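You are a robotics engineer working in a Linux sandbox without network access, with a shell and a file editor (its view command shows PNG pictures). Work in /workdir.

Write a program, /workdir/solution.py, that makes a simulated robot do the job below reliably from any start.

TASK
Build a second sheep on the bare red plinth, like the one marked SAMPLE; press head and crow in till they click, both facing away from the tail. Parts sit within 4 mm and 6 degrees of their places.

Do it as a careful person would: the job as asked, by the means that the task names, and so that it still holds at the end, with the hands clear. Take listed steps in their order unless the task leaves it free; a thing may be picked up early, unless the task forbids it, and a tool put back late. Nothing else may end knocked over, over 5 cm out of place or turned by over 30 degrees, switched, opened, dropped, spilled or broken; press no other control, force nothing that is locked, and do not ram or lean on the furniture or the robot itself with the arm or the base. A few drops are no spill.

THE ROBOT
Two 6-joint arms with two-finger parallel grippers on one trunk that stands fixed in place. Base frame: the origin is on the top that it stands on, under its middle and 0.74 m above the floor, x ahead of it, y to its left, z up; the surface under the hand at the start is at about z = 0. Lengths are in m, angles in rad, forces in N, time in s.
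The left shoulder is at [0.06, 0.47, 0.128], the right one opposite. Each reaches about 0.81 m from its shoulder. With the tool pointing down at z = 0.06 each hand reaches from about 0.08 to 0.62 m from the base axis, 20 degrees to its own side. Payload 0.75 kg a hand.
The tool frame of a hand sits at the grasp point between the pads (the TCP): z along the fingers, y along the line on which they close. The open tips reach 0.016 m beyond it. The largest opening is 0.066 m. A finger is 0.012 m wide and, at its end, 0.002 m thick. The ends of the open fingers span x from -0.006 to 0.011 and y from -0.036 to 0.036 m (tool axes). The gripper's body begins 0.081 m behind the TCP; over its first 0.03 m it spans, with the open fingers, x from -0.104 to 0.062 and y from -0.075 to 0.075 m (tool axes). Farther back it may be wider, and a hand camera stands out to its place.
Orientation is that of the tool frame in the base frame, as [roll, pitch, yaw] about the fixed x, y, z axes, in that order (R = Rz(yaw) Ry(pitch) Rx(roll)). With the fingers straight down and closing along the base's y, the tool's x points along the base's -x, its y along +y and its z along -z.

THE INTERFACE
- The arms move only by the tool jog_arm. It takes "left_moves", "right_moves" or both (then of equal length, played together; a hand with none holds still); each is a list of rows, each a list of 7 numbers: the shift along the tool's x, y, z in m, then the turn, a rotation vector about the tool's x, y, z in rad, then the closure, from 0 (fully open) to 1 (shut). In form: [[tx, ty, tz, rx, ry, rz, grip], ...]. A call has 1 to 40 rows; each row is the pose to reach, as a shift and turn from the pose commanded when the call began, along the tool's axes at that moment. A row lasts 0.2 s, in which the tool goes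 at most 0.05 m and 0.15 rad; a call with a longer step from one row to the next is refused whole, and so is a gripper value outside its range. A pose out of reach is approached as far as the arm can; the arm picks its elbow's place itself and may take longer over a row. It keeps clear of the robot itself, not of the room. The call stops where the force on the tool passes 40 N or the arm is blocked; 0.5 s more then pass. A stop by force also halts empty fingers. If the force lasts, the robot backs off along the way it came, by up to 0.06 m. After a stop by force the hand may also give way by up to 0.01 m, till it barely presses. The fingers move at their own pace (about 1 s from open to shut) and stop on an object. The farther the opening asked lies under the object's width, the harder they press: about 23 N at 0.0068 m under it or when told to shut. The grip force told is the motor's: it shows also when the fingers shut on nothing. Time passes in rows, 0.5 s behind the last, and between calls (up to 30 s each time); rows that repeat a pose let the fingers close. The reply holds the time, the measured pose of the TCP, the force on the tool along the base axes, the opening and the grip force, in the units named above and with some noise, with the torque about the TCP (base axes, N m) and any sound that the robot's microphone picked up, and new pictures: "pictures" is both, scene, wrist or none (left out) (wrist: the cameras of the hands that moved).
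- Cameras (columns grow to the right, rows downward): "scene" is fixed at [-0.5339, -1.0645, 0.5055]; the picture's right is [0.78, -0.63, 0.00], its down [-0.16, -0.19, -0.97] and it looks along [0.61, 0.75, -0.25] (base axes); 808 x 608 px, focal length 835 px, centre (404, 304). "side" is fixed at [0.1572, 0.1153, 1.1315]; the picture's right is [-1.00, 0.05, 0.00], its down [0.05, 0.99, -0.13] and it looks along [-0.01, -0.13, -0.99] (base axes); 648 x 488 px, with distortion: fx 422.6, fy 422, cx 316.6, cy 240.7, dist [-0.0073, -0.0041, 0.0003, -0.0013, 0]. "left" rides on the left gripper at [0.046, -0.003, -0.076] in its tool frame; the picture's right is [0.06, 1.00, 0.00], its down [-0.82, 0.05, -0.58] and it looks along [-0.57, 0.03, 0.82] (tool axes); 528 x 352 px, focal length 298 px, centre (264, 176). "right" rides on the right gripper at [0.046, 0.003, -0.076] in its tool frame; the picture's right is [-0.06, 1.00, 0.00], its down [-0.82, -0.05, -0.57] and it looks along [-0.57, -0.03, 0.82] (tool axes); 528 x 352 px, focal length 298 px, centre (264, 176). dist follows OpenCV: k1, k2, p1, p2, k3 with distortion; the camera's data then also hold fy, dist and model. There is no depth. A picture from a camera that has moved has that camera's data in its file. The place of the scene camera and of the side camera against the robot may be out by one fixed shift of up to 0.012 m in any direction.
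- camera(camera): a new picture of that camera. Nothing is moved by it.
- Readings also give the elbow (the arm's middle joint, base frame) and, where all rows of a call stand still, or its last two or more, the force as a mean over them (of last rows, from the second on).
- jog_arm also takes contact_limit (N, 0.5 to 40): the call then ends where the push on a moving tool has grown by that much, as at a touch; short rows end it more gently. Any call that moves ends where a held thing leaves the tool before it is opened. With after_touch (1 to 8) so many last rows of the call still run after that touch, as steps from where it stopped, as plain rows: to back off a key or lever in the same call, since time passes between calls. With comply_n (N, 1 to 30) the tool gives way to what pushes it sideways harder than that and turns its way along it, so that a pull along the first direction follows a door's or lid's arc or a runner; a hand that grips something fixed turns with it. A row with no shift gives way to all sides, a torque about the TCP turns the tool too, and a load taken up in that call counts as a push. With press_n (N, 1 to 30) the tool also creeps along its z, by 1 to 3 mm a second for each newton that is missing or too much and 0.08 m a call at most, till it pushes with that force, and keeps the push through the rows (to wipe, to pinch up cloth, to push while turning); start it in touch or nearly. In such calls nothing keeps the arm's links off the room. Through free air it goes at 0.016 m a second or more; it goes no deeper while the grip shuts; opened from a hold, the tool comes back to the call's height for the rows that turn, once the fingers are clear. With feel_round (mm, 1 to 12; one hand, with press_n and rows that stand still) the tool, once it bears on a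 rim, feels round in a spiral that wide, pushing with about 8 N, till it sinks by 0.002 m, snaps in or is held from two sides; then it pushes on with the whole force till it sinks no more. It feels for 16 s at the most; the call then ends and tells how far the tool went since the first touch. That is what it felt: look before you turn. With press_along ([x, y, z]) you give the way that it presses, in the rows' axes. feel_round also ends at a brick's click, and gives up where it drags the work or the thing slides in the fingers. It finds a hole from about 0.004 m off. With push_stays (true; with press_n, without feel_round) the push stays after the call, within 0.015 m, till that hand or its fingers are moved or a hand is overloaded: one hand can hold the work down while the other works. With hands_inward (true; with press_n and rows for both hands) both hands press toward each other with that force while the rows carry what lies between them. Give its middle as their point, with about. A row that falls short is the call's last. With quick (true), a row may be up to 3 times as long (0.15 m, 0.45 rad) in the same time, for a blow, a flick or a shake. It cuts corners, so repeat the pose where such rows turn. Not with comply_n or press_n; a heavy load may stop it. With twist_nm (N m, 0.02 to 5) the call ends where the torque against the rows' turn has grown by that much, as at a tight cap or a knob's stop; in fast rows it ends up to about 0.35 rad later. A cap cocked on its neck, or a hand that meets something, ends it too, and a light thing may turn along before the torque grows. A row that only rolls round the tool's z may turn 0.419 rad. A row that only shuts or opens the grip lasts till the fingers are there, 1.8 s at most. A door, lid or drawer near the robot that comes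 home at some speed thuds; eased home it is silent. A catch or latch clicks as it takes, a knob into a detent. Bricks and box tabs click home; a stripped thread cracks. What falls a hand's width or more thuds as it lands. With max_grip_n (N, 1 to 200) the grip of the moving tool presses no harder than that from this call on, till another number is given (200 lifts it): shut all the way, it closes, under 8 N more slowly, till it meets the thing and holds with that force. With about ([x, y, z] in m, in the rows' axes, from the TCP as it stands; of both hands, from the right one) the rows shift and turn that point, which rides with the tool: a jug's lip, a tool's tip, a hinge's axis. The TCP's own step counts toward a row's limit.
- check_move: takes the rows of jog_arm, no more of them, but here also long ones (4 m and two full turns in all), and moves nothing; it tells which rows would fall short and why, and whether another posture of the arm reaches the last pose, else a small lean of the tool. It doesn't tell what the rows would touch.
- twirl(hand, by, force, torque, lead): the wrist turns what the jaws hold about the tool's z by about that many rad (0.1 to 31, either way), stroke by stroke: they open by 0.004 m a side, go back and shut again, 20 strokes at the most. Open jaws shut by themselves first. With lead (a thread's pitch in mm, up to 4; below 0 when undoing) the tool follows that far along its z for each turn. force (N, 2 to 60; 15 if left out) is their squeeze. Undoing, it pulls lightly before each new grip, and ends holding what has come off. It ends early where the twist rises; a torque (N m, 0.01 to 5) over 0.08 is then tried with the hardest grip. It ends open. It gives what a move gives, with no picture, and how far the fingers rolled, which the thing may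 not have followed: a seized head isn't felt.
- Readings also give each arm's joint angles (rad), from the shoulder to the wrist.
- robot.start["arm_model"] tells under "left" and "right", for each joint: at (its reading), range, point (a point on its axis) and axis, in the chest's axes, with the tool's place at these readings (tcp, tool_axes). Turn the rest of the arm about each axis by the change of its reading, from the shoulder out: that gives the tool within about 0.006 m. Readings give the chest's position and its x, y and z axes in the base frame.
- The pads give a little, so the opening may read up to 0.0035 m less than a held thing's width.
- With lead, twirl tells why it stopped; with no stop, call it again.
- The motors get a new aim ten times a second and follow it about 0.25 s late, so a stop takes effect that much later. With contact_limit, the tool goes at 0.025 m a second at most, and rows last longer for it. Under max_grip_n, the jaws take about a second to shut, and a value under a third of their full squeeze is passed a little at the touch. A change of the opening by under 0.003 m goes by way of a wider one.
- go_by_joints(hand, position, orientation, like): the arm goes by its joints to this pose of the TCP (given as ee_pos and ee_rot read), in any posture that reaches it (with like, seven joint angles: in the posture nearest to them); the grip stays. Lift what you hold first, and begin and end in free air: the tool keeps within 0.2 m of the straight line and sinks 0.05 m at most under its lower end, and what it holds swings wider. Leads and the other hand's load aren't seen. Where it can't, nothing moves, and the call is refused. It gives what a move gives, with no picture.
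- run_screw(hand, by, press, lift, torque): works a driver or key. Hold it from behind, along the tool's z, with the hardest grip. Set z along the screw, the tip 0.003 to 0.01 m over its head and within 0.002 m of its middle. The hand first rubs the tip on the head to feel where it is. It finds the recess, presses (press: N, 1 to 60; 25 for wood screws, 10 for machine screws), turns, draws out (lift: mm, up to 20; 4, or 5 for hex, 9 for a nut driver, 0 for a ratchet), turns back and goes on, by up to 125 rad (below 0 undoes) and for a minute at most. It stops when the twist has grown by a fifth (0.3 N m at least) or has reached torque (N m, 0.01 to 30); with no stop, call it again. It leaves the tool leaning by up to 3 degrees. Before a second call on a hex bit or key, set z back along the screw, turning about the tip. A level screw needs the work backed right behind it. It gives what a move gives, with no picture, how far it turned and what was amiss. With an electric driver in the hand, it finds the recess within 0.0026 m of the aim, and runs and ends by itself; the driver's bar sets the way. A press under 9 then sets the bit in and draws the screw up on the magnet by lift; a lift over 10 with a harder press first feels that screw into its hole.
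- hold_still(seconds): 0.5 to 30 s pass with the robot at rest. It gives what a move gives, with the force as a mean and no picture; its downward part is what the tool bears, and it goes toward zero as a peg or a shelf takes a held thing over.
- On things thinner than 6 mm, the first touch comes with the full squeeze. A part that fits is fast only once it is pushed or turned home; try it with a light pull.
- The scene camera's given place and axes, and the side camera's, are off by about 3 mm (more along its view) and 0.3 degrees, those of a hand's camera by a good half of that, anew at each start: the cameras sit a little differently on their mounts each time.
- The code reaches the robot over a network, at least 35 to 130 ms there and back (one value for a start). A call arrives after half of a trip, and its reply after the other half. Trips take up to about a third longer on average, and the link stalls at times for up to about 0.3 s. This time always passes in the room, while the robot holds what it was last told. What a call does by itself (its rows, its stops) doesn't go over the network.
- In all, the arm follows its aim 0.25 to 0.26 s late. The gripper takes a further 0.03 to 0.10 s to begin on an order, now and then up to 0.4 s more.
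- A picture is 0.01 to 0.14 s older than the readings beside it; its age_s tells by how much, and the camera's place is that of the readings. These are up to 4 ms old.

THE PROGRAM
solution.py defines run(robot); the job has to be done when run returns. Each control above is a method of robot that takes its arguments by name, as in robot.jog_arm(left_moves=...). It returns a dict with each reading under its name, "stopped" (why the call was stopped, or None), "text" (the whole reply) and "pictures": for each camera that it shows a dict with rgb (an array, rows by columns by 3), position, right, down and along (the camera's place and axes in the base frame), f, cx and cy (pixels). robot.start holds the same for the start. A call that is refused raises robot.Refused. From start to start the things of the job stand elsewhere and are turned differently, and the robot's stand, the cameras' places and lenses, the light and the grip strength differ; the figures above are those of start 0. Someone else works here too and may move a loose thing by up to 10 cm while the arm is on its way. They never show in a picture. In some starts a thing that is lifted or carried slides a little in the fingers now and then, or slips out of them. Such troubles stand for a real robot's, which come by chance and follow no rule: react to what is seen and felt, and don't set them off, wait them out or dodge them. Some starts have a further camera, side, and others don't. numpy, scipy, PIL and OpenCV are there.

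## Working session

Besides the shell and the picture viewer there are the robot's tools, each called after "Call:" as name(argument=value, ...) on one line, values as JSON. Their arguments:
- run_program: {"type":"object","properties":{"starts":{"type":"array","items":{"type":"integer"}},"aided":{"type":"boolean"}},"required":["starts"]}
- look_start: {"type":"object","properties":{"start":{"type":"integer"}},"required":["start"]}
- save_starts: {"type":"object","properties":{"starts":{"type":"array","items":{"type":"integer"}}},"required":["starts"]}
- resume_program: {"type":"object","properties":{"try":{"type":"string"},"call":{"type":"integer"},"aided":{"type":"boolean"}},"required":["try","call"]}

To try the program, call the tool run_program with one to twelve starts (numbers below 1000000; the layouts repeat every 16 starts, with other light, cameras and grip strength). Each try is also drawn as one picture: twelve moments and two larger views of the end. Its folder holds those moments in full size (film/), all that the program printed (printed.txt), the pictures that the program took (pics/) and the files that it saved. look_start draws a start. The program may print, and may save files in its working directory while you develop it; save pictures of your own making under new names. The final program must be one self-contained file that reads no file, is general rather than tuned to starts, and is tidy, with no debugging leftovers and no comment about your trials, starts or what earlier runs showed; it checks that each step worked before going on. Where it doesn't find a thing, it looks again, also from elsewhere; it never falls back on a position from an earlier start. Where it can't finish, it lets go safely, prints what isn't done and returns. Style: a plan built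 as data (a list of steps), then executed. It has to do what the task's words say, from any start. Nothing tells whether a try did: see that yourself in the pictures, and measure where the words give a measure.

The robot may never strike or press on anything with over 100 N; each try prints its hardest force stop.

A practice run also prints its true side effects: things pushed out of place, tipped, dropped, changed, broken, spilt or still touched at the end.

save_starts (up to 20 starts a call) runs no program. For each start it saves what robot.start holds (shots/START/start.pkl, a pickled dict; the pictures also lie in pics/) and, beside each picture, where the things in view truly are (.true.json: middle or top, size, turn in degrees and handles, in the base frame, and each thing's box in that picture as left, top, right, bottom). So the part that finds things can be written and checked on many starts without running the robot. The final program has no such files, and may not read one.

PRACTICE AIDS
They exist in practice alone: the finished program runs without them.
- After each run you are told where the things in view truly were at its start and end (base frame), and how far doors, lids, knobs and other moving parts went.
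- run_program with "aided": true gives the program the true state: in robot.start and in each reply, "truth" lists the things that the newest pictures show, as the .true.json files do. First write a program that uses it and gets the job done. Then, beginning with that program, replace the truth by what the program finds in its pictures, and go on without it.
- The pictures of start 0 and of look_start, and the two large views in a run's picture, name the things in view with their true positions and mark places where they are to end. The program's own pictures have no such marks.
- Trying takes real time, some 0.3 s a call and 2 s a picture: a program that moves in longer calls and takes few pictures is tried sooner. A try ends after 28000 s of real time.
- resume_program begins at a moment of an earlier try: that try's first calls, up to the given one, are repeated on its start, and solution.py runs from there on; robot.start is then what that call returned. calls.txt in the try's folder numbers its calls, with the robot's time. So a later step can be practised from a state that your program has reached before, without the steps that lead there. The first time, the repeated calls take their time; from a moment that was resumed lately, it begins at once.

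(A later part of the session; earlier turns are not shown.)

```bash
cd /workdir; cat src/a_geometry.py src/b_shapes.py src/c_things.py
```

```text
import contextlib
import functools
import heapq
import itertools
import re
from collections import Counter
from dataclasses import dataclass, replace

import cv2
import numpy as np
from scipy.spatial import ConvexHull, cKDTree
from scipy.spatial.transform import Rotation

MM = 0.001
DEG = np.pi / 180
UP = np.array([0.0, 0.0, 1.0])


class Setback(Exception):
    """A step did not work; it may be tried again after a new look."""


# ---------------------------------------------------------------- geometry

def turn(vector):
    return Rotation.from_rotvec(vector).as_matrix()


def rotvec(R):
    return Rotation.from_matrix(R).as_rotvec()


def rx(a):
    c, s = np.cos(a), np.sin(a)
    return np.array([[1, 0, 0], [0, c, -s], [0, s, c]])


def ry(a):
    c, s = np.cos(a), np.sin(a)
    return np.array([[c, 0, s], [0, 1, 0], [-s, 0, c]])


def rz(a):
    c, s = np.cos(a), np.sin(a)
    return np.array([[c, -s, 0], [s, c, 0], [0, 0, 1]])


def pose(R=np.eye(3), p=(0, 0, 0)):
    T = np.eye(4)
    T[:3, :3], T[:3, 3] = R, p
    return T


def shift(x=0.0, y=0.0, z=0.0):
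    return pose(p=(x, y, z))


def inv(T):
    return pose(T[:3, :3].T, -T[:3, :3].T @ T[:3, 3])


def apply(T, points):
    return np.asarray(points) @ T[:3, :3].T + T[:3, 3]


def nudge(T, v):
    """T turned by v[:3] and shifted by v[3:], in its own axes."""
    return T @ pose(turn(v[:3]), v[3:])


def between(A, B):
    """The nudge that takes A to B."""
    D = inv(A) @ B
    return np.r_[rotvec(D[:3, :3]), D[:3, 3]]


def norm(v):
    return np.linalg.norm(v, axis=-1)


def unit(v):
    return v / norm(v)[..., None]


def angle(a, b):
    return np.arctan2(norm(np.cross(a, b)), np.dot(a, b))


def wrap(a):
    return (a + np.pi) % (2 * np.pi) - np.pi


def heading(T):
    return np.arctan2(T[1, 0], T[0, 0])


def upright(T, z=0.0):
    return pose(rz(heading(T)), (T[0, 3], T[1, 3], z))


def sphere_points(n):
    k = np.arange(n) + 0.5
    z, a = 1 - 2 * k / n, k * np.pi * (3 - 5 ** 0.5)
    return np.c_[np.sqrt(1 - z * z) * np.cos(a), np.sqrt(1 - z * z) * np.sin(a), z]


# ------------------------------------------------------------------ shapes
# Every thing is a list of convex solids of one colour each; sizes are in mm.

class Solid:
    def __init__(self, colour, corners, axes=np.eye(3), centre=(0, 0, 0)):
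        self.colour = colour
        self.points = (np.asarray(corners, float) @ axes.T + centre) * MM
        hull = ConvexHull(self.points)
        self.triangles = self.points[hull.simplices]
        self.normals = hull.equations[:, :3]
        self.planes = np.unique(hull.equations.round(7), axis=0)
        self.low, self.high = self.points.min(0), self.points.max(0)
        self.middle = (self.low + self.high) / 2
        self.radius = norm(self.points - self.middle).max()

    def distance(self, points):
        """Signed distance, a little short beyond edges and corners."""
        return (points @ self.planes[:, :3].T + self.planes[:, 3]).max(-1)

    def clearance(self, points, radii, horizon):
        near = np.abs(points - self.middle) - (self.high - self.middle) < (radii + horizon)[:, None]
        near = near.all(1)
        return (self.distance(points[near]) - radii[near]).min(initial=horizon)

    def hides(self, eye, points):
        """Which of the points lie in or behind this solid, seen from eye."""
        rays = points - eye
        hidden = norm(np.cross(rays, self.middle - eye)) < self.radius * norm(rays)
        if hidden.any():
            a = self.planes[:, :3] @ eye + self.planes[:, 3] + 0.1 * MM
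            b = rays[hidden] @ self.planes[:, :3].T
            with np.errstate(divide="ignore", invalid="ignore"):
                t = -a / b
            hidden[hidden] = np.where(b < 0, t, 0).max(1) < np.where(b > 0, t, 1).min(1).clip(max=1)
        return hidden

    def moved(self, T):
        return Solid(self.colour, apply(T, self.points) / MM)


def ellipsoid(colour, centre, radii, axes=np.eye(3)):
    return Solid(colour, sphere_points(260 if max(radii) > 3 else 40) * radii, axes, centre)


def lathe(colour, profile, centre=(0, 0, 0), axes=np.eye(3)):
    a = np.arange(28) * np.pi / 14
    rings = [np.c_[r * np.cos(a), r * np.sin(a), np.full(28, z)] for r, z in profile]
    return Solid(colour, np.vstack(rings), axes, centre)


def box(colour, xs, ys, zs, centre=(0, 0, 0), axes=np.eye(3)):
    return Solid(colour, list(itertools.product(xs, ys, zs)), axes, centre)


def hole(x, y, z, radius):
    return lathe("hole", [(radius, z - 0.05), (radius, z + 0.05)], (x, y, 0))


def pillow(colour, levels, squareness):
    """A stack of rounded rectangles, each given as half length, half width and height."""
    a = np.arange(40) * np.pi / 20
    ring = np.c_[np.cos(a), np.sin(a)]
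    ring /= np.linalg.norm(ring, squareness, axis=1)[:, None]
    return Solid(colour, np.vstack([np.c_[ring * (x, y), np.full(40, z)] for x, y, z in levels]))


class Shape:
    def __init__(self, solids):
        self.solids = solids
        self.points = np.vstack([s.points for s in solids])
        self.low, self.high = self.points.min(0), self.points.max(0)
        self.middle = (self.low + self.high) / 2
        self.radius = norm(self.points - self.middle).max()

    def distance(self, points):
        return np.min([s.distance(points) for s in self.solids], axis=0)

    def clearance(self, points, radii, horizon):
        """The least distance to some balls, or the horizon if that is less."""
        near = np.abs(points - self.middle) - (self.high - self.middle) < (radii + horizon)[:, None]
        near = near.all(1)
        return min(s.clearance(points[near], radii[near], horizon) for s in self.solids) if near.any() else horizon

    @functools.cache
    def skin(self, spacing):
        """Even samples of the outer surface: points, normals and colours."""
        rng = np.random.default_rng(0)
        found = []
        for solid in self.solids:
            corners = solid.triangles
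            area = norm(np.cross(corners[:, 1] - corners[:, 0], corners[:, 2] - corners[:, 0])) / 2
            face = rng.choice(len(area), int(12 * area.sum() / spacing ** 2) + 8, p=area / area.sum())
            points = np.einsum("nk,nkj->nj", rng.dirichlet([1, 1, 1], len(face)), corners[face])
            tree, keep = cKDTree(points), np.ones(len(face), bool)
            for k, point in enumerate(points):
                if keep[k]:
                    keep[tree.query_ball_point(point, 0.75 * spacing)] = False
                    keep[k] = True
            points, normals = points[keep], solid.normals[face[keep]]
            outside = self.distance(points + 0.3 * MM * normals) > 0
            found.append((points[outside], normals[outside], np.full(outside.sum(), solid.colour, "U8")))
        return [np.concatenate(column) for column in zip(*found)]


# ------------------------------------------------------------------ things
# Head and crow have their origin where the peg begins; x is the way they face.

PLINTH_TOP, RACK_TOP, BODY_TOP, BELLY = 40, 28, 60, 85
LEG_LENGTH, LEG_DEPTH, RACK_FLOOR, PEG_LENGTH = 80, 20, 8, 14
LEG_HOLES = [(31, 12.5), (31, -12.5), (-31, 12.5), (-31, -12.5)]
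RACK_HOLES = [(26, 26), (26, -26), (-26, 26), (-26, -26)]
SOCKETS = {"head": 33, "crow": -24}

PEG = lathe("wood", [(2.8, -PEG_LENGTH), (4, 1.2 - PEG_LENGTH), (4, 0.5)])
HEAD = Shape([
    PEG,
    lathe("black", [(10.9, 0), (10.9, 22)]),
    ellipsoid("black", (12, 0, 28), (24.8, 12.8, 14), ry(17.5 * DEG)),
    *[ellipsoid("black", (-4, side * 18, 33), (5.4, 9.8, 2.4), rx(-side * 25.5 * DEG)) for side in (-1, 1)],
    ellipsoid("wool", (0, 0, 42), (11, 11, 6))])
CROW = Shape([
    PEG,
    lathe("brown", [(8, 0), (8, 4)]),
    lathe("brown", [(3, 1), (3, 24)]),
    ellipsoid("black", (-2, 0, 26), (22.9, 9, 11.5), ry(-21.7 * DEG)),
    ellipsoid("black", (16, 0, 39.8), (8.45, 8.45, 8.45)),
    lathe("yellow", [(3.3, 0), (0.1, 12)], (24, 0, 40), ry(90 * DEG)),
    box("black", (-14.7, 14.7), (-2.9, 2.9), (-4, 4), (-30.5, 0, 17.5), ry(-22.9 * DEG))])
LEG = Shape([lathe("black", [(3.9, 0), (5, 1.2), (5, LEG_LENGTH - 1.2), (3.9, LEG_LENGTH)])])
BODY = Shape([
    pillow("wool", [(52.6, 23.8, 0), (58.3, 26.9, 8), (60.8, 28.2, 19), (61.3, 28.5, 30),
                    (60.8, 28.2, 41), (58.3, 26.9, 52), (52.6, 23.8, BODY_TOP)], 3.42),
    ellipsoid("wool", (-63.6, 0, 33.7), (9.3, 7.9, 13)),
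    *[hole(x, 0, BODY_TOP, 5.25) for x in SOCKETS.values()], *[hole(x, y, 0, 5.5) for x, y in LEG_HOLES]])
PLINTH = Shape([box("red", (-90, 90), (-55, 55), (0, PLINTH_TOP)),
                *[hole(x, y, PLINTH_TOP, 5) for x, y in LEG_HOLES]])
RACK = Shape([box("wood", (-45, 45), (-45, 45), (0, RACK_TOP)), *[hole(x, y, RACK_TOP, 5.5) for x, y in RACK_HOLES]])
BLOCK = Shape([box("wood", (-70, 70), (-30, 30), (0, 24)), *[hole(x, 0, 24, 4) for x in (-45, 45)]])
LANTERN = Shape([lathe("black", [(82, 0), (82, 22)]), lathe("black", [(78, 150), (78, 163)]),
                 lathe("other", [(72, 22), (72, 150)]), lathe("other", [(74, 163), (74, 190), (20, 229)])])


def leg_seat(k):
    return shift(*np.r_[LEG_HOLES[k], PLINTH_TOP - LEG_DEPTH] * MM)


def socket(name):
    return shift(SOCKETS[name] * MM, 0, BODY_TOP * MM)


BODY_SEAT = shift(z=BELLY * MM)
BODY_FLIPS = [pose(rz(np.pi)), *[pose(half(np.pi), UP * BODY_TOP * MM) for half in (rx, ry)]]
SAMPLE = Shape([solid.moved(T) for shape, T in [
    (PLINTH, shift()), *[(LEG, leg_seat(k)) for k in range(4)], (BODY, BODY_SEAT),
    (HEAD, BODY_SEAT @ socket("head")), (CROW, BODY_SEAT @ socket("crow"))]
    for solid in shape.solids if solid.colour not in ("hole", "wood")])

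# The robot's own fixed parts, in the base frame.
SHOULDERS = {"left": np.array([0.06, 0.47, 0.128]), "right": np.array([0.06, -0.47, 0.128])}
TRUNK = Shape([
    lathe("other", [(45, 0), (45, 35), (30, 95)]),
    lathe("other", [(24, 0), (24, 560)], (0, 0, 70), ry(-20 * DEG)),
    *[lathe("other", profile, (x / MM, y / MM, 0)) for x, y, _ in SHOULDERS.values()
      for profile in ([(108, 0), (108, 15)], [(66, 0), (66, 85), (50, 160)])]])

# The bench's fittings, measured from the rack that is fixed to it.
WALLS = np.array([0.43, 0.325])
FITTINGS = Shape([
    Solid("other", [(x, y, z) for x, z in ((258, 0), (430, 0), (430, 270), (365, 270)) for y in (-885, -455)]),
    lathe("other", [(35, 0), (35, 128)], (40, -745, 0))])


@functools.cache
def fingers(gap):
    """The tapered fingers, in the tool's frame, at an opening in mm."""
    return Shape([Solid("black", [(x, side * (gap / 2 + y), z) for z, xs, ys in
                                  ((16.4, (-1.5, 8.5), (0, 1.8)), (-30, (-16.8, 17.8), (3.9, 21.8)))
                                  for x in xs for y in ys]) for side in (-1, 1)])


@functools.cache
def knuckles(gap):
    return Shape([Solid("black", [(x, side * (gap / 2 + y), z) for z, xs, ys in
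                                  ((-30, (-18, 19), (2.5, 22)), (-47, (-26, 29), (3, 25)),
                                   (-58, (-28, 30), (3, 25)), (-85, (-20, 20), (3, 25)))
                                  for x in xs for y in ys]) for side in (-1, 1)])


PALM = Shape([box("other", (-24, 24), (-79, 79), (-116, -77)), box("other", (-36, 36), (-42, 42), (-235, -77)),
              box("other", (20, 66), (-20, 20), (-120, -64)), box("other", (-116, -20), (-29, 29), (-150, -84))])
PAD, FINGERTIP = np.array([3.5, 0, 11]) * MM, 16.4 * MM
```

```bash
cd /workdir; cat src/d_vision.py
```

```text
# ------------------------------------------------------------------ vision
# Colours are measured against the grey of the table: lightness, log(R/G), log(G/B).

COLOURS = {
    "black": ((-1, 0.55), (-0.25, 0.22), (-0.3, 0.24)),
    "hole": ((-1, 0.55), (-9, 9), (-9, 9)),
    "red": ((0.1, 9), (0.52, 9), (-0.3, 0.4)),
    "wood": ((0.25, 9), (0.08, 0.42), (0.15, 0.6)),
    "brown": ((0.08, 0.7), (0.16, 0.55), (0.07, 0.55)),
    "yellow": ((0.3, 9), (0.04, 0.45), (0.22, 9)),
    "wool": ((0.68, 9), (0.015, 0.14), (0.02, 0.2)),
    "pale": ((0.45, 9), (-0.2, 0.3), (-0.2, 0.27)),
    "dull": ((-1, 0.85), (-0.25, 0.22), (-0.3, 0.24)),
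}
DARK = ("black", "hole")
SOFTNESS = {"wool": (0.1, 0.014, 0.016)}
GAZE = unit(np.array([0, -0.12, 1]))


def likeness(colour, rgb):
    logs = np.log(np.maximum(rgb, 0) + 0.03)
    features = rgb.mean(-1), logs[..., 0] - logs[..., 1], logs[..., 1] - logs[..., 2]
    like = 1
    for value, (low, high), soft in zip(features, COLOURS[colour], SOFTNESS.get(colour, (0.06, 0.04, 0.04))):
        like = like * np.clip(0.5 + np.minimum(value - low, high - value) / (4 * soft), 0, 1)
    return like


class View:
    """A picture, balanced on the table's grey, with the camera's pose T."""

    def __init__(self, picture, T, grey=None):
        self.T, self.f = T, picture["f"]
        self.centre = np.array([picture["cx"], picture["cy"]]) - 0.5
        raw = np.asarray(picture["rgb"], np.float32)[..., :3]
        self.size = np.array(raw.shape[1::-1])
        self.grey = self.table_grey(raw, grey)
        self.rgb = raw / self.grey
        self.smooth = cv2.GaussianBlur(self.rgb, (0, 0), 0.7)
        self.free = np.ones(raw.shape[:2], np.uint8)
        self.maps, self.doubt = {}, None

    @staticmethod
    def table_grey(raw, known):
        pixels = cv2.blur(raw, (3, 3))[::4, ::4].reshape(-1, 3) + 1
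        light, tint = pixels.mean(1), np.diff(np.log(pixels))
        typical = np.zeros(2) if known is None else np.diff(np.log(known))
        bright = light > 0.45 * np.percentile(light, 90)
        for width in (0.25, 0.12, 0.06) if known is None else (0.06,):
            plain = bright & (np.abs(tint - typical).max(1) < width)
            if plain.sum() < 300:
                return np.full(3, 130, np.float32) if known is None else known
            typical = np.median(tint[plain], axis=0)
        return np.median(pixels[plain], axis=0).astype(np.float32)

    def project(self, points):
        """Pixels of points given in the camera's frame."""
        return points[..., :2] / np.maximum(points[..., 2:], 0.002) * self.f + self.centre

    @property
    def line(self):
        return self.T[:3, :3] @ GAZE

    def read(self, image, pixels):
        """Nearest values of a one-channel image; 0 outside the picture."""
        inside = ((pixels > 0) & (pixels < self.size - 1)).all(-1)
        u = np.rint(pixels * inside[..., None]).astype(np.intp)
        return image[u[..., 1], u[..., 0]] * inside

    def paint(self, image, solid, T, value):
        """Fill in the outline of a solid whose pose in the camera's frame is T."""
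        points = apply(T, solid.points)
        if points[:, 2].min() > 0.002:
            outline = cv2.convexHull(self.project(points).clip(-4000, 4000).astype(np.float32))
            cv2.fillConvexPoly(image, np.rint(outline * 8).astype(np.int32), value, shift=3)

    def like(self, colour):
        if colour not in self.maps:
            self.maps[colour] = likeness(colour, self.smooth).astype(np.float32)
        return self.maps[colour]


@dataclass
class Edges:
    """Contour samples: model points, outward normals and places in the picture, colours."""
    points: np.ndarray
    normals: np.ndarray
    pixels: np.ndarray
    colours: np.ndarray


def contour(shape, T, view, others=()):
    """The visible colour borders of a shape whose pose in the camera's frame is T."""
    found = []
    for solid in shape.solids:
        seen = apply(T, solid.points)
        if solid.colour == "other" or seen[:, 2].min() < 0.01:
            continue
        uv = view.project(seen)
        ring = cv2.convexHull(uv.astype(np.float32), returnPoints=False)[:, 0]
        sides = uv[np.roll(ring, -1)] - uv[ring]
        ends = np.r_[0, norm(sides).cumsum()]
        n = int(np.clip(ends[-1] / 3.5, 6, 220))
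        along = (np.arange(n) + 0.5) / n * ends[-1]
        k = np.searchsorted(ends, along) - 1
        t = ((along - ends[k]) / (ends[k + 1] - ends[k]))[:, None]
        points = solid.points[ring[k]] * (1 - t) + solid.points[np.roll(ring, -1)[k]] * t
        found.append((points, unit(sides[k, ::-1] * [1, -1]), np.full(n, solid.colour, "U8")))
    if not found:
        return Edges(np.zeros((0, 3)), np.zeros((0, 2)), np.zeros((0, 2)), np.zeros(0, "U8"))
    points, normals, colours = (np.concatenate(c) for c in zip(*found))
    seen = apply(T, points)
    pixels = view.project(seen)
    keep = np.ones(len(points), bool)
    for step in (-2, 3):
        keep &= view.read(view.free, pixels + step * normals) > 0
    beyond = np.c_[(pixels + 2 * normals - view.centre) / view.f, np.ones(len(points))] * 3
    for owner, place in [(shape, T), *others]:
        back = inv(place)
        for solid in owner.solids:
            if solid.colour != "hole":
                keep[keep] = ~solid.hides(back[:3, 3], apply(back, seen[keep]))
            same = keep & ((colours == solid.colour) | np.isin(colours, DARK) & (solid.colour in DARK))
            keep[same] = ~solid.hides(back[:3, 3], apply(back, beyond[same]))
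    return Edges(points[keep], normals[keep], pixels[keep], colours[keep])


def find_edges(view, edges, reach):
    """For each sample the offset of the matching edge along its normal, and its strength."""
    steps = np.arange(-reach - 4, reach + 2.6, 0.5)
    grid = (edges.pixels[:, None] + steps[:, None] * edges.normals[:, None]).astype(np.float32)
    line = cv2.remap(view.smooth, grid, None, cv2.INTER_LINEAR, borderMode=cv2.BORDER_REPLICATE)
    deeper, inside, outside = line[:, :-11], line[:, 3:-8], line[:, 11:]
    after, before = line[:, 8:-3], line[:, 6:-5]
    sharp, fits = norm(after - before) / 3 ** 0.5, np.zeros(inside.shape[:2])
    for colour in set(edges.colours):
        k = edges.colours == colour
        fits[k] = likeness(colour, inside[k])
        if colour in DARK:
            sharp[k] = (after[k].max(-1) - before[k].max(-1)).clip(0)
            fits[k] = np.maximum.reduce([fits[k], likeness(colour, deeper[k]), 0.6 * likeness("dull", inside[k])])
        elif colour == "wool":
            fits[k] = np.maximum(fits[k], 0.5 * likeness("pale", deeper[k]))
        else:
            fits[k] *= 1 - 0.8 * likeness(colour, outside[k])
    steps = steps[7:-4]
    strength = (fits * sharp / (0.3 + np.minimum(inside.mean(-1), outside.mean(-1))))[:, 1:-1]
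    strength *= (sharp[:, 1:-1] >= sharp[:, :-2]) & (sharp[:, 1:-1] > sharp[:, 2:])
    strength *= view.read(view.free, grid[:, 8:-5])
    best = (np.sqrt(strength) * np.exp(-0.5 * (steps[1:-1] / reach) ** 2)).argmax(1)
    rows = np.arange(len(best))
    a, b, c = (sharp[rows, best + i] for i in range(3))
    offset = steps[best + 1] + 0.25 * ((c - a) / np.maximum(2 * b - a - c, 1e-6)).clip(-1, 1)
    return offset, np.clip(strength[rows, best] / 0.06 - 0.3, 0, 1)


def edge_equations(shape, T, view, reach, others=()):
    """Normal equations for a nudge of T; also the samples' colours and how well each fits."""
    edges = contour(shape, T, view, others)
    if len(edges.points) < 4:
        return np.zeros((6, 6)), np.zeros(6), edges.colours, np.zeros(len(edges.colours))
    offset, weight = find_edges(view, edges, reach)
    seen = apply(T, edges.points)
    push = np.c_[edges.normals, -(edges.normals * seen[:, :2]).sum(1) / seen[:, 2]] * view.f / seen[:, 2:]
    push = push @ T[:3, :3]
    J = np.c_[np.cross(edges.points, push), push]
    matches = weight * (np.abs(offset) < 1.3)
    weight = weight / (1 + (offset / (0.25 * reach)) ** 2) / (0.6 + 0.25 * reach) ** 2
    # The whole outline may look a little fat or thin, which says nothing of its distance.
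    swelling = 0.2 + 0.25 * MM * view.f / seen[:, 2].mean()
    common = J.T @ weight / (weight.sum() + swelling ** -2)
    H = J.T @ (J * weight[:, None]) - np.outer(common, J.T @ weight)
    return H, J.T @ (weight * offset) - common * (weight @ offset), edges.colours, matches


def spread(degrees, millimetres):
    """A 6 x 6 covariance of a nudge."""
    return np.diag(np.r_[np.ones(3) * degrees * DEG, np.ones(3) * millimetres * MM] ** 2)


def carry(T):
    """Takes a nudge of A to the equal nudge of A @ T."""
    R, p = T[:3, :3].T, T[:3, 3]
    return np.block([[R, np.zeros((3, 3))], [-R @ np.cross(np.eye(3), p), R]])


def level_spread(T, degrees, millimetres):
    """The covariance of a nudge of T, given along the base's axes."""
    A = carry(pose(T[:3, :3]))
    return A @ spread(np.array(degrees), np.array(millimetres)) @ A.T


@dataclass
class Sighting:
    """A thing's pose in the frame of one view's camera, and what the edges there say of it."""
    view: View
    T: np.ndarray
    H: np.ndarray
    g: np.ndarray
    colours: np.ndarray
    matches: np.ndarray


@dataclass
class Fit:
    T: np.ndarray
    covariance: np.ndarray
    sightings: list

    def matched(self, colour=None):
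        return sum(s.matches[(s.colours == colour) | (colour is None)].sum() for s in self.sightings)

    def share(self, colour=None):
        samples = sum(((s.colours == colour) | (colour is None)).sum() for s in self.sightings)
        return self.matched(colour) / (samples + 6)

    @property
    def support(self):
        return self.share()

    @property
    def merit(self):
        return self.support * self.matched() ** 0.5


def fit_pose(shape, T, views, doubt, reaches=(10, 6, 4, 3, 2, 2), others=(), first=None):
    """Refine the pose T of a shape on its edges in some views; doubt is T's covariance."""
    start, T = T, T if first is None else first
    own, prior = [np.zeros(6) for _ in views], np.linalg.inv(doubt)
    for reach in reaches:
        H, g = prior.copy(), prior @ between(T, start)
        sightings, gains = [], []
        for view, extra in zip(views, own):
            back = inv(view.T)
            seen = nudge(back @ T, extra)
            s = Sighting(view, seen, *edge_equations(shape, seen, view, reach, [(o, back @ P) for o, P in others]))
            A = carry(back @ T)
            K = np.linalg.inv(s.H + np.linalg.inv(A @ view.doubt @ A.T))
            pull = s.g + s.H @ extra
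            H, g = H + s.H - s.H @ K @ s.H, g + pull - s.H @ K @ pull
            sightings.append(s)
            gains.append((K, pull))
        step = np.linalg.solve(H, g)
        own = [K @ (pull - s.H @ step) for s, (K, pull) in zip(sightings, gains)]
        T = nudge(T, step)
    for s, extra in zip(sightings, own):
        seen = nudge(inv(s.view.T) @ T, extra)
        s.T, s.g = seen, s.g - s.H @ between(s.T, seen)
    return Fit(T, np.linalg.inv(H), sightings)


def colour_scores(skin, Rs, ps, views, maps):
    """For many poses: the picture area whose colour they explain, less the area they get wrong."""
    points, normals, kinds = skin
    total = np.zeros(len(Rs))
    for view, layers in zip(views, maps):
        R = (view.T[:3, :3].T @ Rs).transpose(0, 2, 1).astype(np.float32)
        seen = points @ R + ((ps - view.T[:3, 3]) @ view.T[:3, :3]).astype(np.float32)[:, None]
        depth = seen[..., 2].clip(0.03)
        area = (-np.einsum("nmk,nmk->nm", normals @ R, seen)).clip(0) / depth ** 3
        u, v = ((seen[..., k] / depth * view.f + view.centre[k] + 0.5).clip(0, view.size[k] - 1).astype(np.intp)
                for k in (0, 1))
        total += (area * layers[kinds, v, u]).sum(1)
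    return total


def propose(shape, colour, views, masks, orientations, allowed, floor_at, rng):
    """Distinct poses at which the shape's colours lie on those in the views.

    With floor_at the shape may lie in any way and on other things; without, it stands on the bench.
    """
    points, normals, colours = shape.skin(shape.radius / 8)
    keep = np.isin(colours, list(COLOURS))
    names, kinds = np.unique(colours[keep], return_inverse=True)
    skin = points[keep].astype(np.float32), normals[keep].astype(np.float32), kinds
    maps = [np.array([(2 * view.like(name) - 1) * mask for name in names]) for view, mask in zip(views, masks)]
    view = views[-1]
    rows, columns = np.nonzero((view.like(colour) > 0.6) * masks[-1])
    if len(rows) < 60:
        return []
    picks = rng.integers(len(rows), size=len(orientations))
    rays = np.c_[(np.c_[columns, rows][picks] - view.centre) / view.f, np.ones(len(picks))] @ view.T[:3, :3].T
    anchors = np.einsum("nij,nj->ni", orientations, rng.choice(points[colours == colour], len(picks)))

    def places(heights):
        reach = (heights + anchors[:, 2] - view.T[2, 3]) / rays[:, 2].clip(max=-0.05)
        return view.T[:3, 3] + reach[:, None] * rays - anchors

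    lifts = np.zeros(len(picks))
    if floor_at:
        lifts = -(orientations[:, 2] @ shape.points[::3].T).min(1)
        lifts[::2] += floor_at(places(lifts + 0.03))[::2]
    ps = places(lifts)
    Rs, ps = orientations[allowed(ps)], ps[allowed(ps)]
    turning, shifting, count = ((1, 1, 1), (1, 1, 0.7), 6) if floor_at else ((0, 0, 1), (1, 1, 0), 3)
    for kept, size in ((4 * count, 1), (3 * count, 0.7), (2 * count, 0.45), (2 * count, 0.3), (count, 0)):
        if not len(Rs):
            return []
        scores = np.concatenate([colour_scores(skin, Rs[k:k + 1000], ps[k:k + 1000], views, maps)
                                 for k in range(0, len(Rs), 1000)])
        middles, best = ps + Rs @ shape.middle, []
        while len(best) < kept and scores.max() > 0:
            k = scores.argmax()
            best.append(k)
            alike = (norm(middles - middles[k]) < 0.4 * shape.radius) & ((Rs * Rs[k]).sum((1, 2)) > 2.7)
            scores[alike] = 0
        if size == 0 or not best:
            return [pose(Rs[k], ps[k]) for k in best]
        jitter = rng.normal(size=(len(best) * 50, 6)) * size
        jitter[::50] = 0
        Rs = turn(jitter[:, :3] * turning * 0.2) @ Rs[best].repeat(50, 0)
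        ps = middles[best].repeat(50, 0) + jitter[:, 3:] * shifting * 0.1 * shape.radius - Rs @ shape.middle
```

```bash
cd /workdir; cat src/e_arm.py
```

```text
# -------------------------------------------------------------------- arms

UPPER_ARM, FOREARM, HAND, CRANK = 0.3059, 0.3, 0.1997, 0.1959
JOINT_LOW = np.array([-2.9, -0.9, 0.3, -2.85, 0.3, -2.95])
JOINT_HIGH = np.array([2.9, 1.17, 2.75, 2.85, 2.13, 2.95])
DOWN = np.diag([-1.0, 1.0, -1.0])
RUN_UP = np.array([0.6, 1.2, 0.7, 0.6, 0.6, 0.6]) * DEG
WIDE = 66


def skeleton(hand, q):
    """Elbow, wrist and tool pose at the joint angles q."""
    elbow = SHOULDERS[hand] + (rz(q[0]) @ ry(q[1] + CRANK))[:, 2] * UPPER_ARM
    R = rz(q[0]) @ ry(q[1] + q[2])
    wrist = elbow + R[:, 2] * FOREARM
    R = R @ rz(q[3]) @ ry(q[4]) @ rz(q[5])
    return elbow, wrist, pose(R, wrist + R[:, 2] * HAND)


def joints_for(hand, T):
    """Joint angles for a tool pose; the elbow's is out of range where the pose is out of reach."""
    w = T[:3, 3] - HAND * T[:3, 2] - SHOULDERS[hand]
    bend = np.arccos(np.clip((w @ w - UPPER_ARM ** 2 - FOREARM ** 2) / (2 * UPPER_ARM * FOREARM), -1, 1))
    lean = np.arctan2(np.hypot(*w[:2]), w[2]) - np.arctan2(FOREARM * np.sin(bend), UPPER_ARM + FOREARM * np.cos(bend))
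    waist = np.arctan2(w[1], w[0])
    M = (rz(waist) @ ry(lean + bend)).T @ T[:3, :3]
    return np.array([waist, lean - CRANK, bend + CRANK, np.arctan2(M[1, 2], M[0, 2]),
                     np.arccos(np.clip(M[2, 2], -1, 1)), np.arctan2(M[2, 1], -M[2, 0])])


def joint_room(q):
    return np.minimum(q - JOINT_LOW, JOINT_HIGH - q).min()


def shoulder_load(q):
    """The torque of the arm's weight on the shoulder, in N m."""
    fore = q[1] + q[2]
    lean = np.cos(fore) * np.cos(q[3]) * np.sin(q[4]) + np.sin(fore) * np.cos(q[4])
    return 5.76 * np.sin(q[1] + CRANK) + 3.62 * np.sin(fore) + 0.69 * lean


def trailing(q, way):
    """How far each joint rests from its command after turning one way or the other."""
    load = shoulder_load(q)
    return DEG * np.where(way > 0, [-0.2, 0.08 * load - 0.2, 0, -0.22, -0.3, -0.2],
                          [0.2, 0.29 * load + 0.6, 1, 0.21, 0.22, 0.24])


class Arm:
    """One arm. Poses are true ones: the readings put right by the calibration in errors."""

    def __init__(self, robot, hand):
        self.robot, self.hand = robot, hand
        self.errors, self.clicked = np.zeros(7), False
        self.read(robot.start)
        self.command, self.aim, self.way, self.trim = self.q, self.q, np.zeros(6), np.zeros((2, 6))
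        self.synced, self.grip, self.reluctance = False, 0.0, 0.0 if hand == "left" else 0.3
        picture = robot.start["pictures"][hand]
        camera = pose(np.column_stack([picture[k] for k in ("right", "down", "along")]), picture["position"])
        self.mount = inv(self.reading) @ pose(turn(rotvec(camera[:3, :3])), camera[:3, 3])
        self.nominal_mount, self.mount_support = self.mount, 0.3
        self.grey, self.load, self.held_by, self.taken_from = None, None, None, None

    def read(self, reply):
        self.reply = reply
        R = Rotation.from_euler("xyz", reply[self.hand + "_ee_rot"]).as_matrix()
        self.reading = pose(R, reply[self.hand + "_ee_pos"])
        self.q = joints_for(self.hand, self.reading)
        self.gap = reply[self.hand + "_finger_gap"] / MM
        self.force = np.array(reply[self.hand + "_contact_force"])
        self.clicked |= bool(re.search(r"heard:.*(snap|click)", reply["text"]))

    def tool_at(self, q, errors=None):
        return skeleton(self.hand, q + self.offsets(q, errors))[2]

    def offsets(self, q, errors=None):
        errors = self.errors if errors is None else errors
        return errors[:6] + np.array([0, errors[6] * (shoulder_load(q) - 6), 0, 0, 0, 0])

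    @property
    def tool(self):
        return self.tool_at(self.q)

    def joints(self, T):
        q = joints_for(self.hand, T)
        return q - self.offsets(q)

    def slack(self):
        """Aim at the present posture; gives the command at which no joint pushes either way."""
        self.aim, self.way = self.q, np.zeros(6)
        return self.q - (trailing(self.q, np.ones(6)) + trailing(self.q, -np.ones(6))) / 2

    def relax(self):
        self.send(self.in_rows(self.command, self.slack(), 0.012))

    def sync(self):
        """Make the commanded pose a known one; the arm must be in free air."""
        self.command = self.slack()
        T = skeleton(self.hand, self.command)[2]
        self.call("go_by_joints", hand=self.hand, position=T[:3, 3].tolist(),
                  orientation=Rotation.from_matrix(T[:3, :3]).as_euler("xyz").tolist(),
                  like=list(self.reply[self.hand + "_joint angles"]))
        self.synced = True

    def call(self, control, **arguments):
        try:
            self.read(getattr(self.robot, control)(**arguments))
        except self.robot.Refused as refusal:
            raise Setback(f"the {self.hand} arm refused a move: {refusal}") from refusal
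        if self.reply["stopped"]:
            self.slack()
            self.command, self.synced = self.q, False
            raise Setback(f"the {self.hand} arm was stopped: {self.reply['stopped']}")
        if "out of reach" in self.reply["text"]:
            self.command, self.synced = self.slack(), False
            raise Setback(f"the {self.hand} arm fell short")

    def send(self, commands, **options):
        """Play joint commands as rows."""
        for first in range(0, len(commands), 40):
            batch, origin = commands[first:first + 40], skeleton(self.hand, self.command)[2]
            steps = [between(origin, skeleton(self.hand, q)[2]) for q in batch]
            rows = [[*v[3:].tolist(), *v[:3].tolist(), self.grip] for v in steps]
            self.call("jog_arm", **{self.hand + "_moves": rows}, pictures="none", **options)
            self.command = batch[-1]

    def follow(self, route, pace=0.04):
        """Take the joints through the route, commanding each ahead by as much as it trails."""
        commands, aim, way = [self.command], self.aim, self.way
        for goal in route:
            step = goal - aim
            turning = (np.sign(step) != way) & ((np.abs(step) > 0.08 * DEG) | (way == 0))
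            way = np.where(turning, np.where(step > 0, 1, -1), way)
            ahead = np.where(way > 0, *self.trim)
            if turning[:3].any() and pace < 0.03:
                commands += self.in_rows(commands[-1], aim - trailing(aim, way) - ahead, 0.04)
            aim = np.where(step * way > 0, goal, aim)
            commands += self.in_rows(commands[-1], aim - trailing(aim, way) - ahead, pace)
        self.send(commands[1:])
        self.aim, self.way = aim, way

    def in_rows(self, a, b, pace):
        for n in itertools.count(1):
            marks = np.linspace(a, b, n + 1)
            poses = [skeleton(self.hand, q)[2] for q in marks]
            steps = np.array([between(A, B) for A, B in zip(poses, poses[1:])])
            if norm(steps[:, 3:]).max() < pace and norm(steps[:, :3]).max() < 0.14 and np.abs(b - a).max() < 0.25 * n:
                return list(marks[1:])

    def line(self, A, B, spacing=0.01):
        """Joint angles along the straight way from pose A to pose B."""
        v = between(A, B)
        n = int(max(norm(v[3:]) / spacing, norm(v[:3]) / 0.08)) + 1
        return [self.joints(nudge(A, v * k / n)) for k in range(1, n + 1)]

    @property
    def target(self):
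        return self.tool_at(self.aim)

    def slide(self, T, pace=0.012):
        self.follow(self.line(self.target, T), pace)

    def arrive(self, T, back, point=PAD, within=0.7 * MM, tries=6):
        """Reach T from the direction back, so that a point on the tool is on that line.

        Joints stick on small steps, so every one of them gets a run-up.
        """
        goal = self.joints(T)
        lead = self.joints(shift(*back * 0.008) @ T) - goal
        lead = np.where(lead < 0, -1, 1) * np.maximum(np.abs(lead), RUN_UP)
        for attempt in range(tries):
            self.follow([goal + lead * share for share in (1, 0.65, 0.35, 0.15, 0.05, 0)], 0.025)
            miss = apply(self.tool, point) - apply(T, point)
            slack = 1 + 0.2 * attempt
            if norm(np.cross(miss, back)) < within * slack and abs(miss @ back) < 3 * within * slack:
                break
            error = (self.q - goal).clip(-0.6 * DEG, 0.6 * DEG)
            self.trim += np.array([lead < 0, lead > 0]) * error / (1.3 + 0.5 * attempt)
        return miss

    def heave(self, height):
        """Raise the tool a little by the shoulder alone, so that it can't dip first; a click ends it."""
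        goal = self.tool[2, 3] + height
        for _ in range(10):
            if self.tool[2, 3] < goal and not self.clicked:
                self.follow([self.aim - np.array([0, 0.3 * DEG, 0, 0, 0, 0])])

    @property
    def holds(self):
        return self.gap > self.held_by.width * 0.6 - 1.5

    def open(self, gap=WIDE):
        self.set_grip(1 - gap / WIDE)

    def set_grip(self, grip, **options):
        self.grip = float(np.clip(grip, 0, 1))
        self.send([self.command], **options)

    def snap(self):
        view = View(self.robot.camera(camera=self.hand)["pictures"][self.hand], self.tool @ self.mount, self.grey)
        view.arm, view.q, view.gap = self, self.q, round(self.gap, 1)
        return view

    def mask(self, view, solids, border):
        view.free[:] = 1
        for solid in solids:
            view.paint(view.free, solid, inv(self.mount), 0)
        view.free = cv2.erode(view.free, np.ones((border, border), np.uint8))

    def mask_fingers(self, view):
        self.mask(view, fingers(view.gap).solids + knuckles(view.gap).solids, 5)

    def fit_mount(self, view):
        """Find where the camera sits from the outline of the fingers."""
        self.mask(view, knuckles(view.gap).solids, 31)
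        still, view.T, view.doubt = view.T, np.eye(4), spread(0.001, 0.01)
        fits = [fit_pose(fingers(view.gap), inv(self.nominal_mount), [view], spread(0.17, 1.7),
                         (8, 6, 4, 3, 2, 2), first=inv(shift(x * MM, y * MM) @ self.nominal_mount))
                for x in (0, -2.5, 2.5) for y in (0, -2.5, 2.5)]
        best = max(fits, key=lambda fit: fit.support)
        if best.support > self.mount_support:
            self.mount, self.mount_support = inv(best.T), best.support
        view.T = still
```

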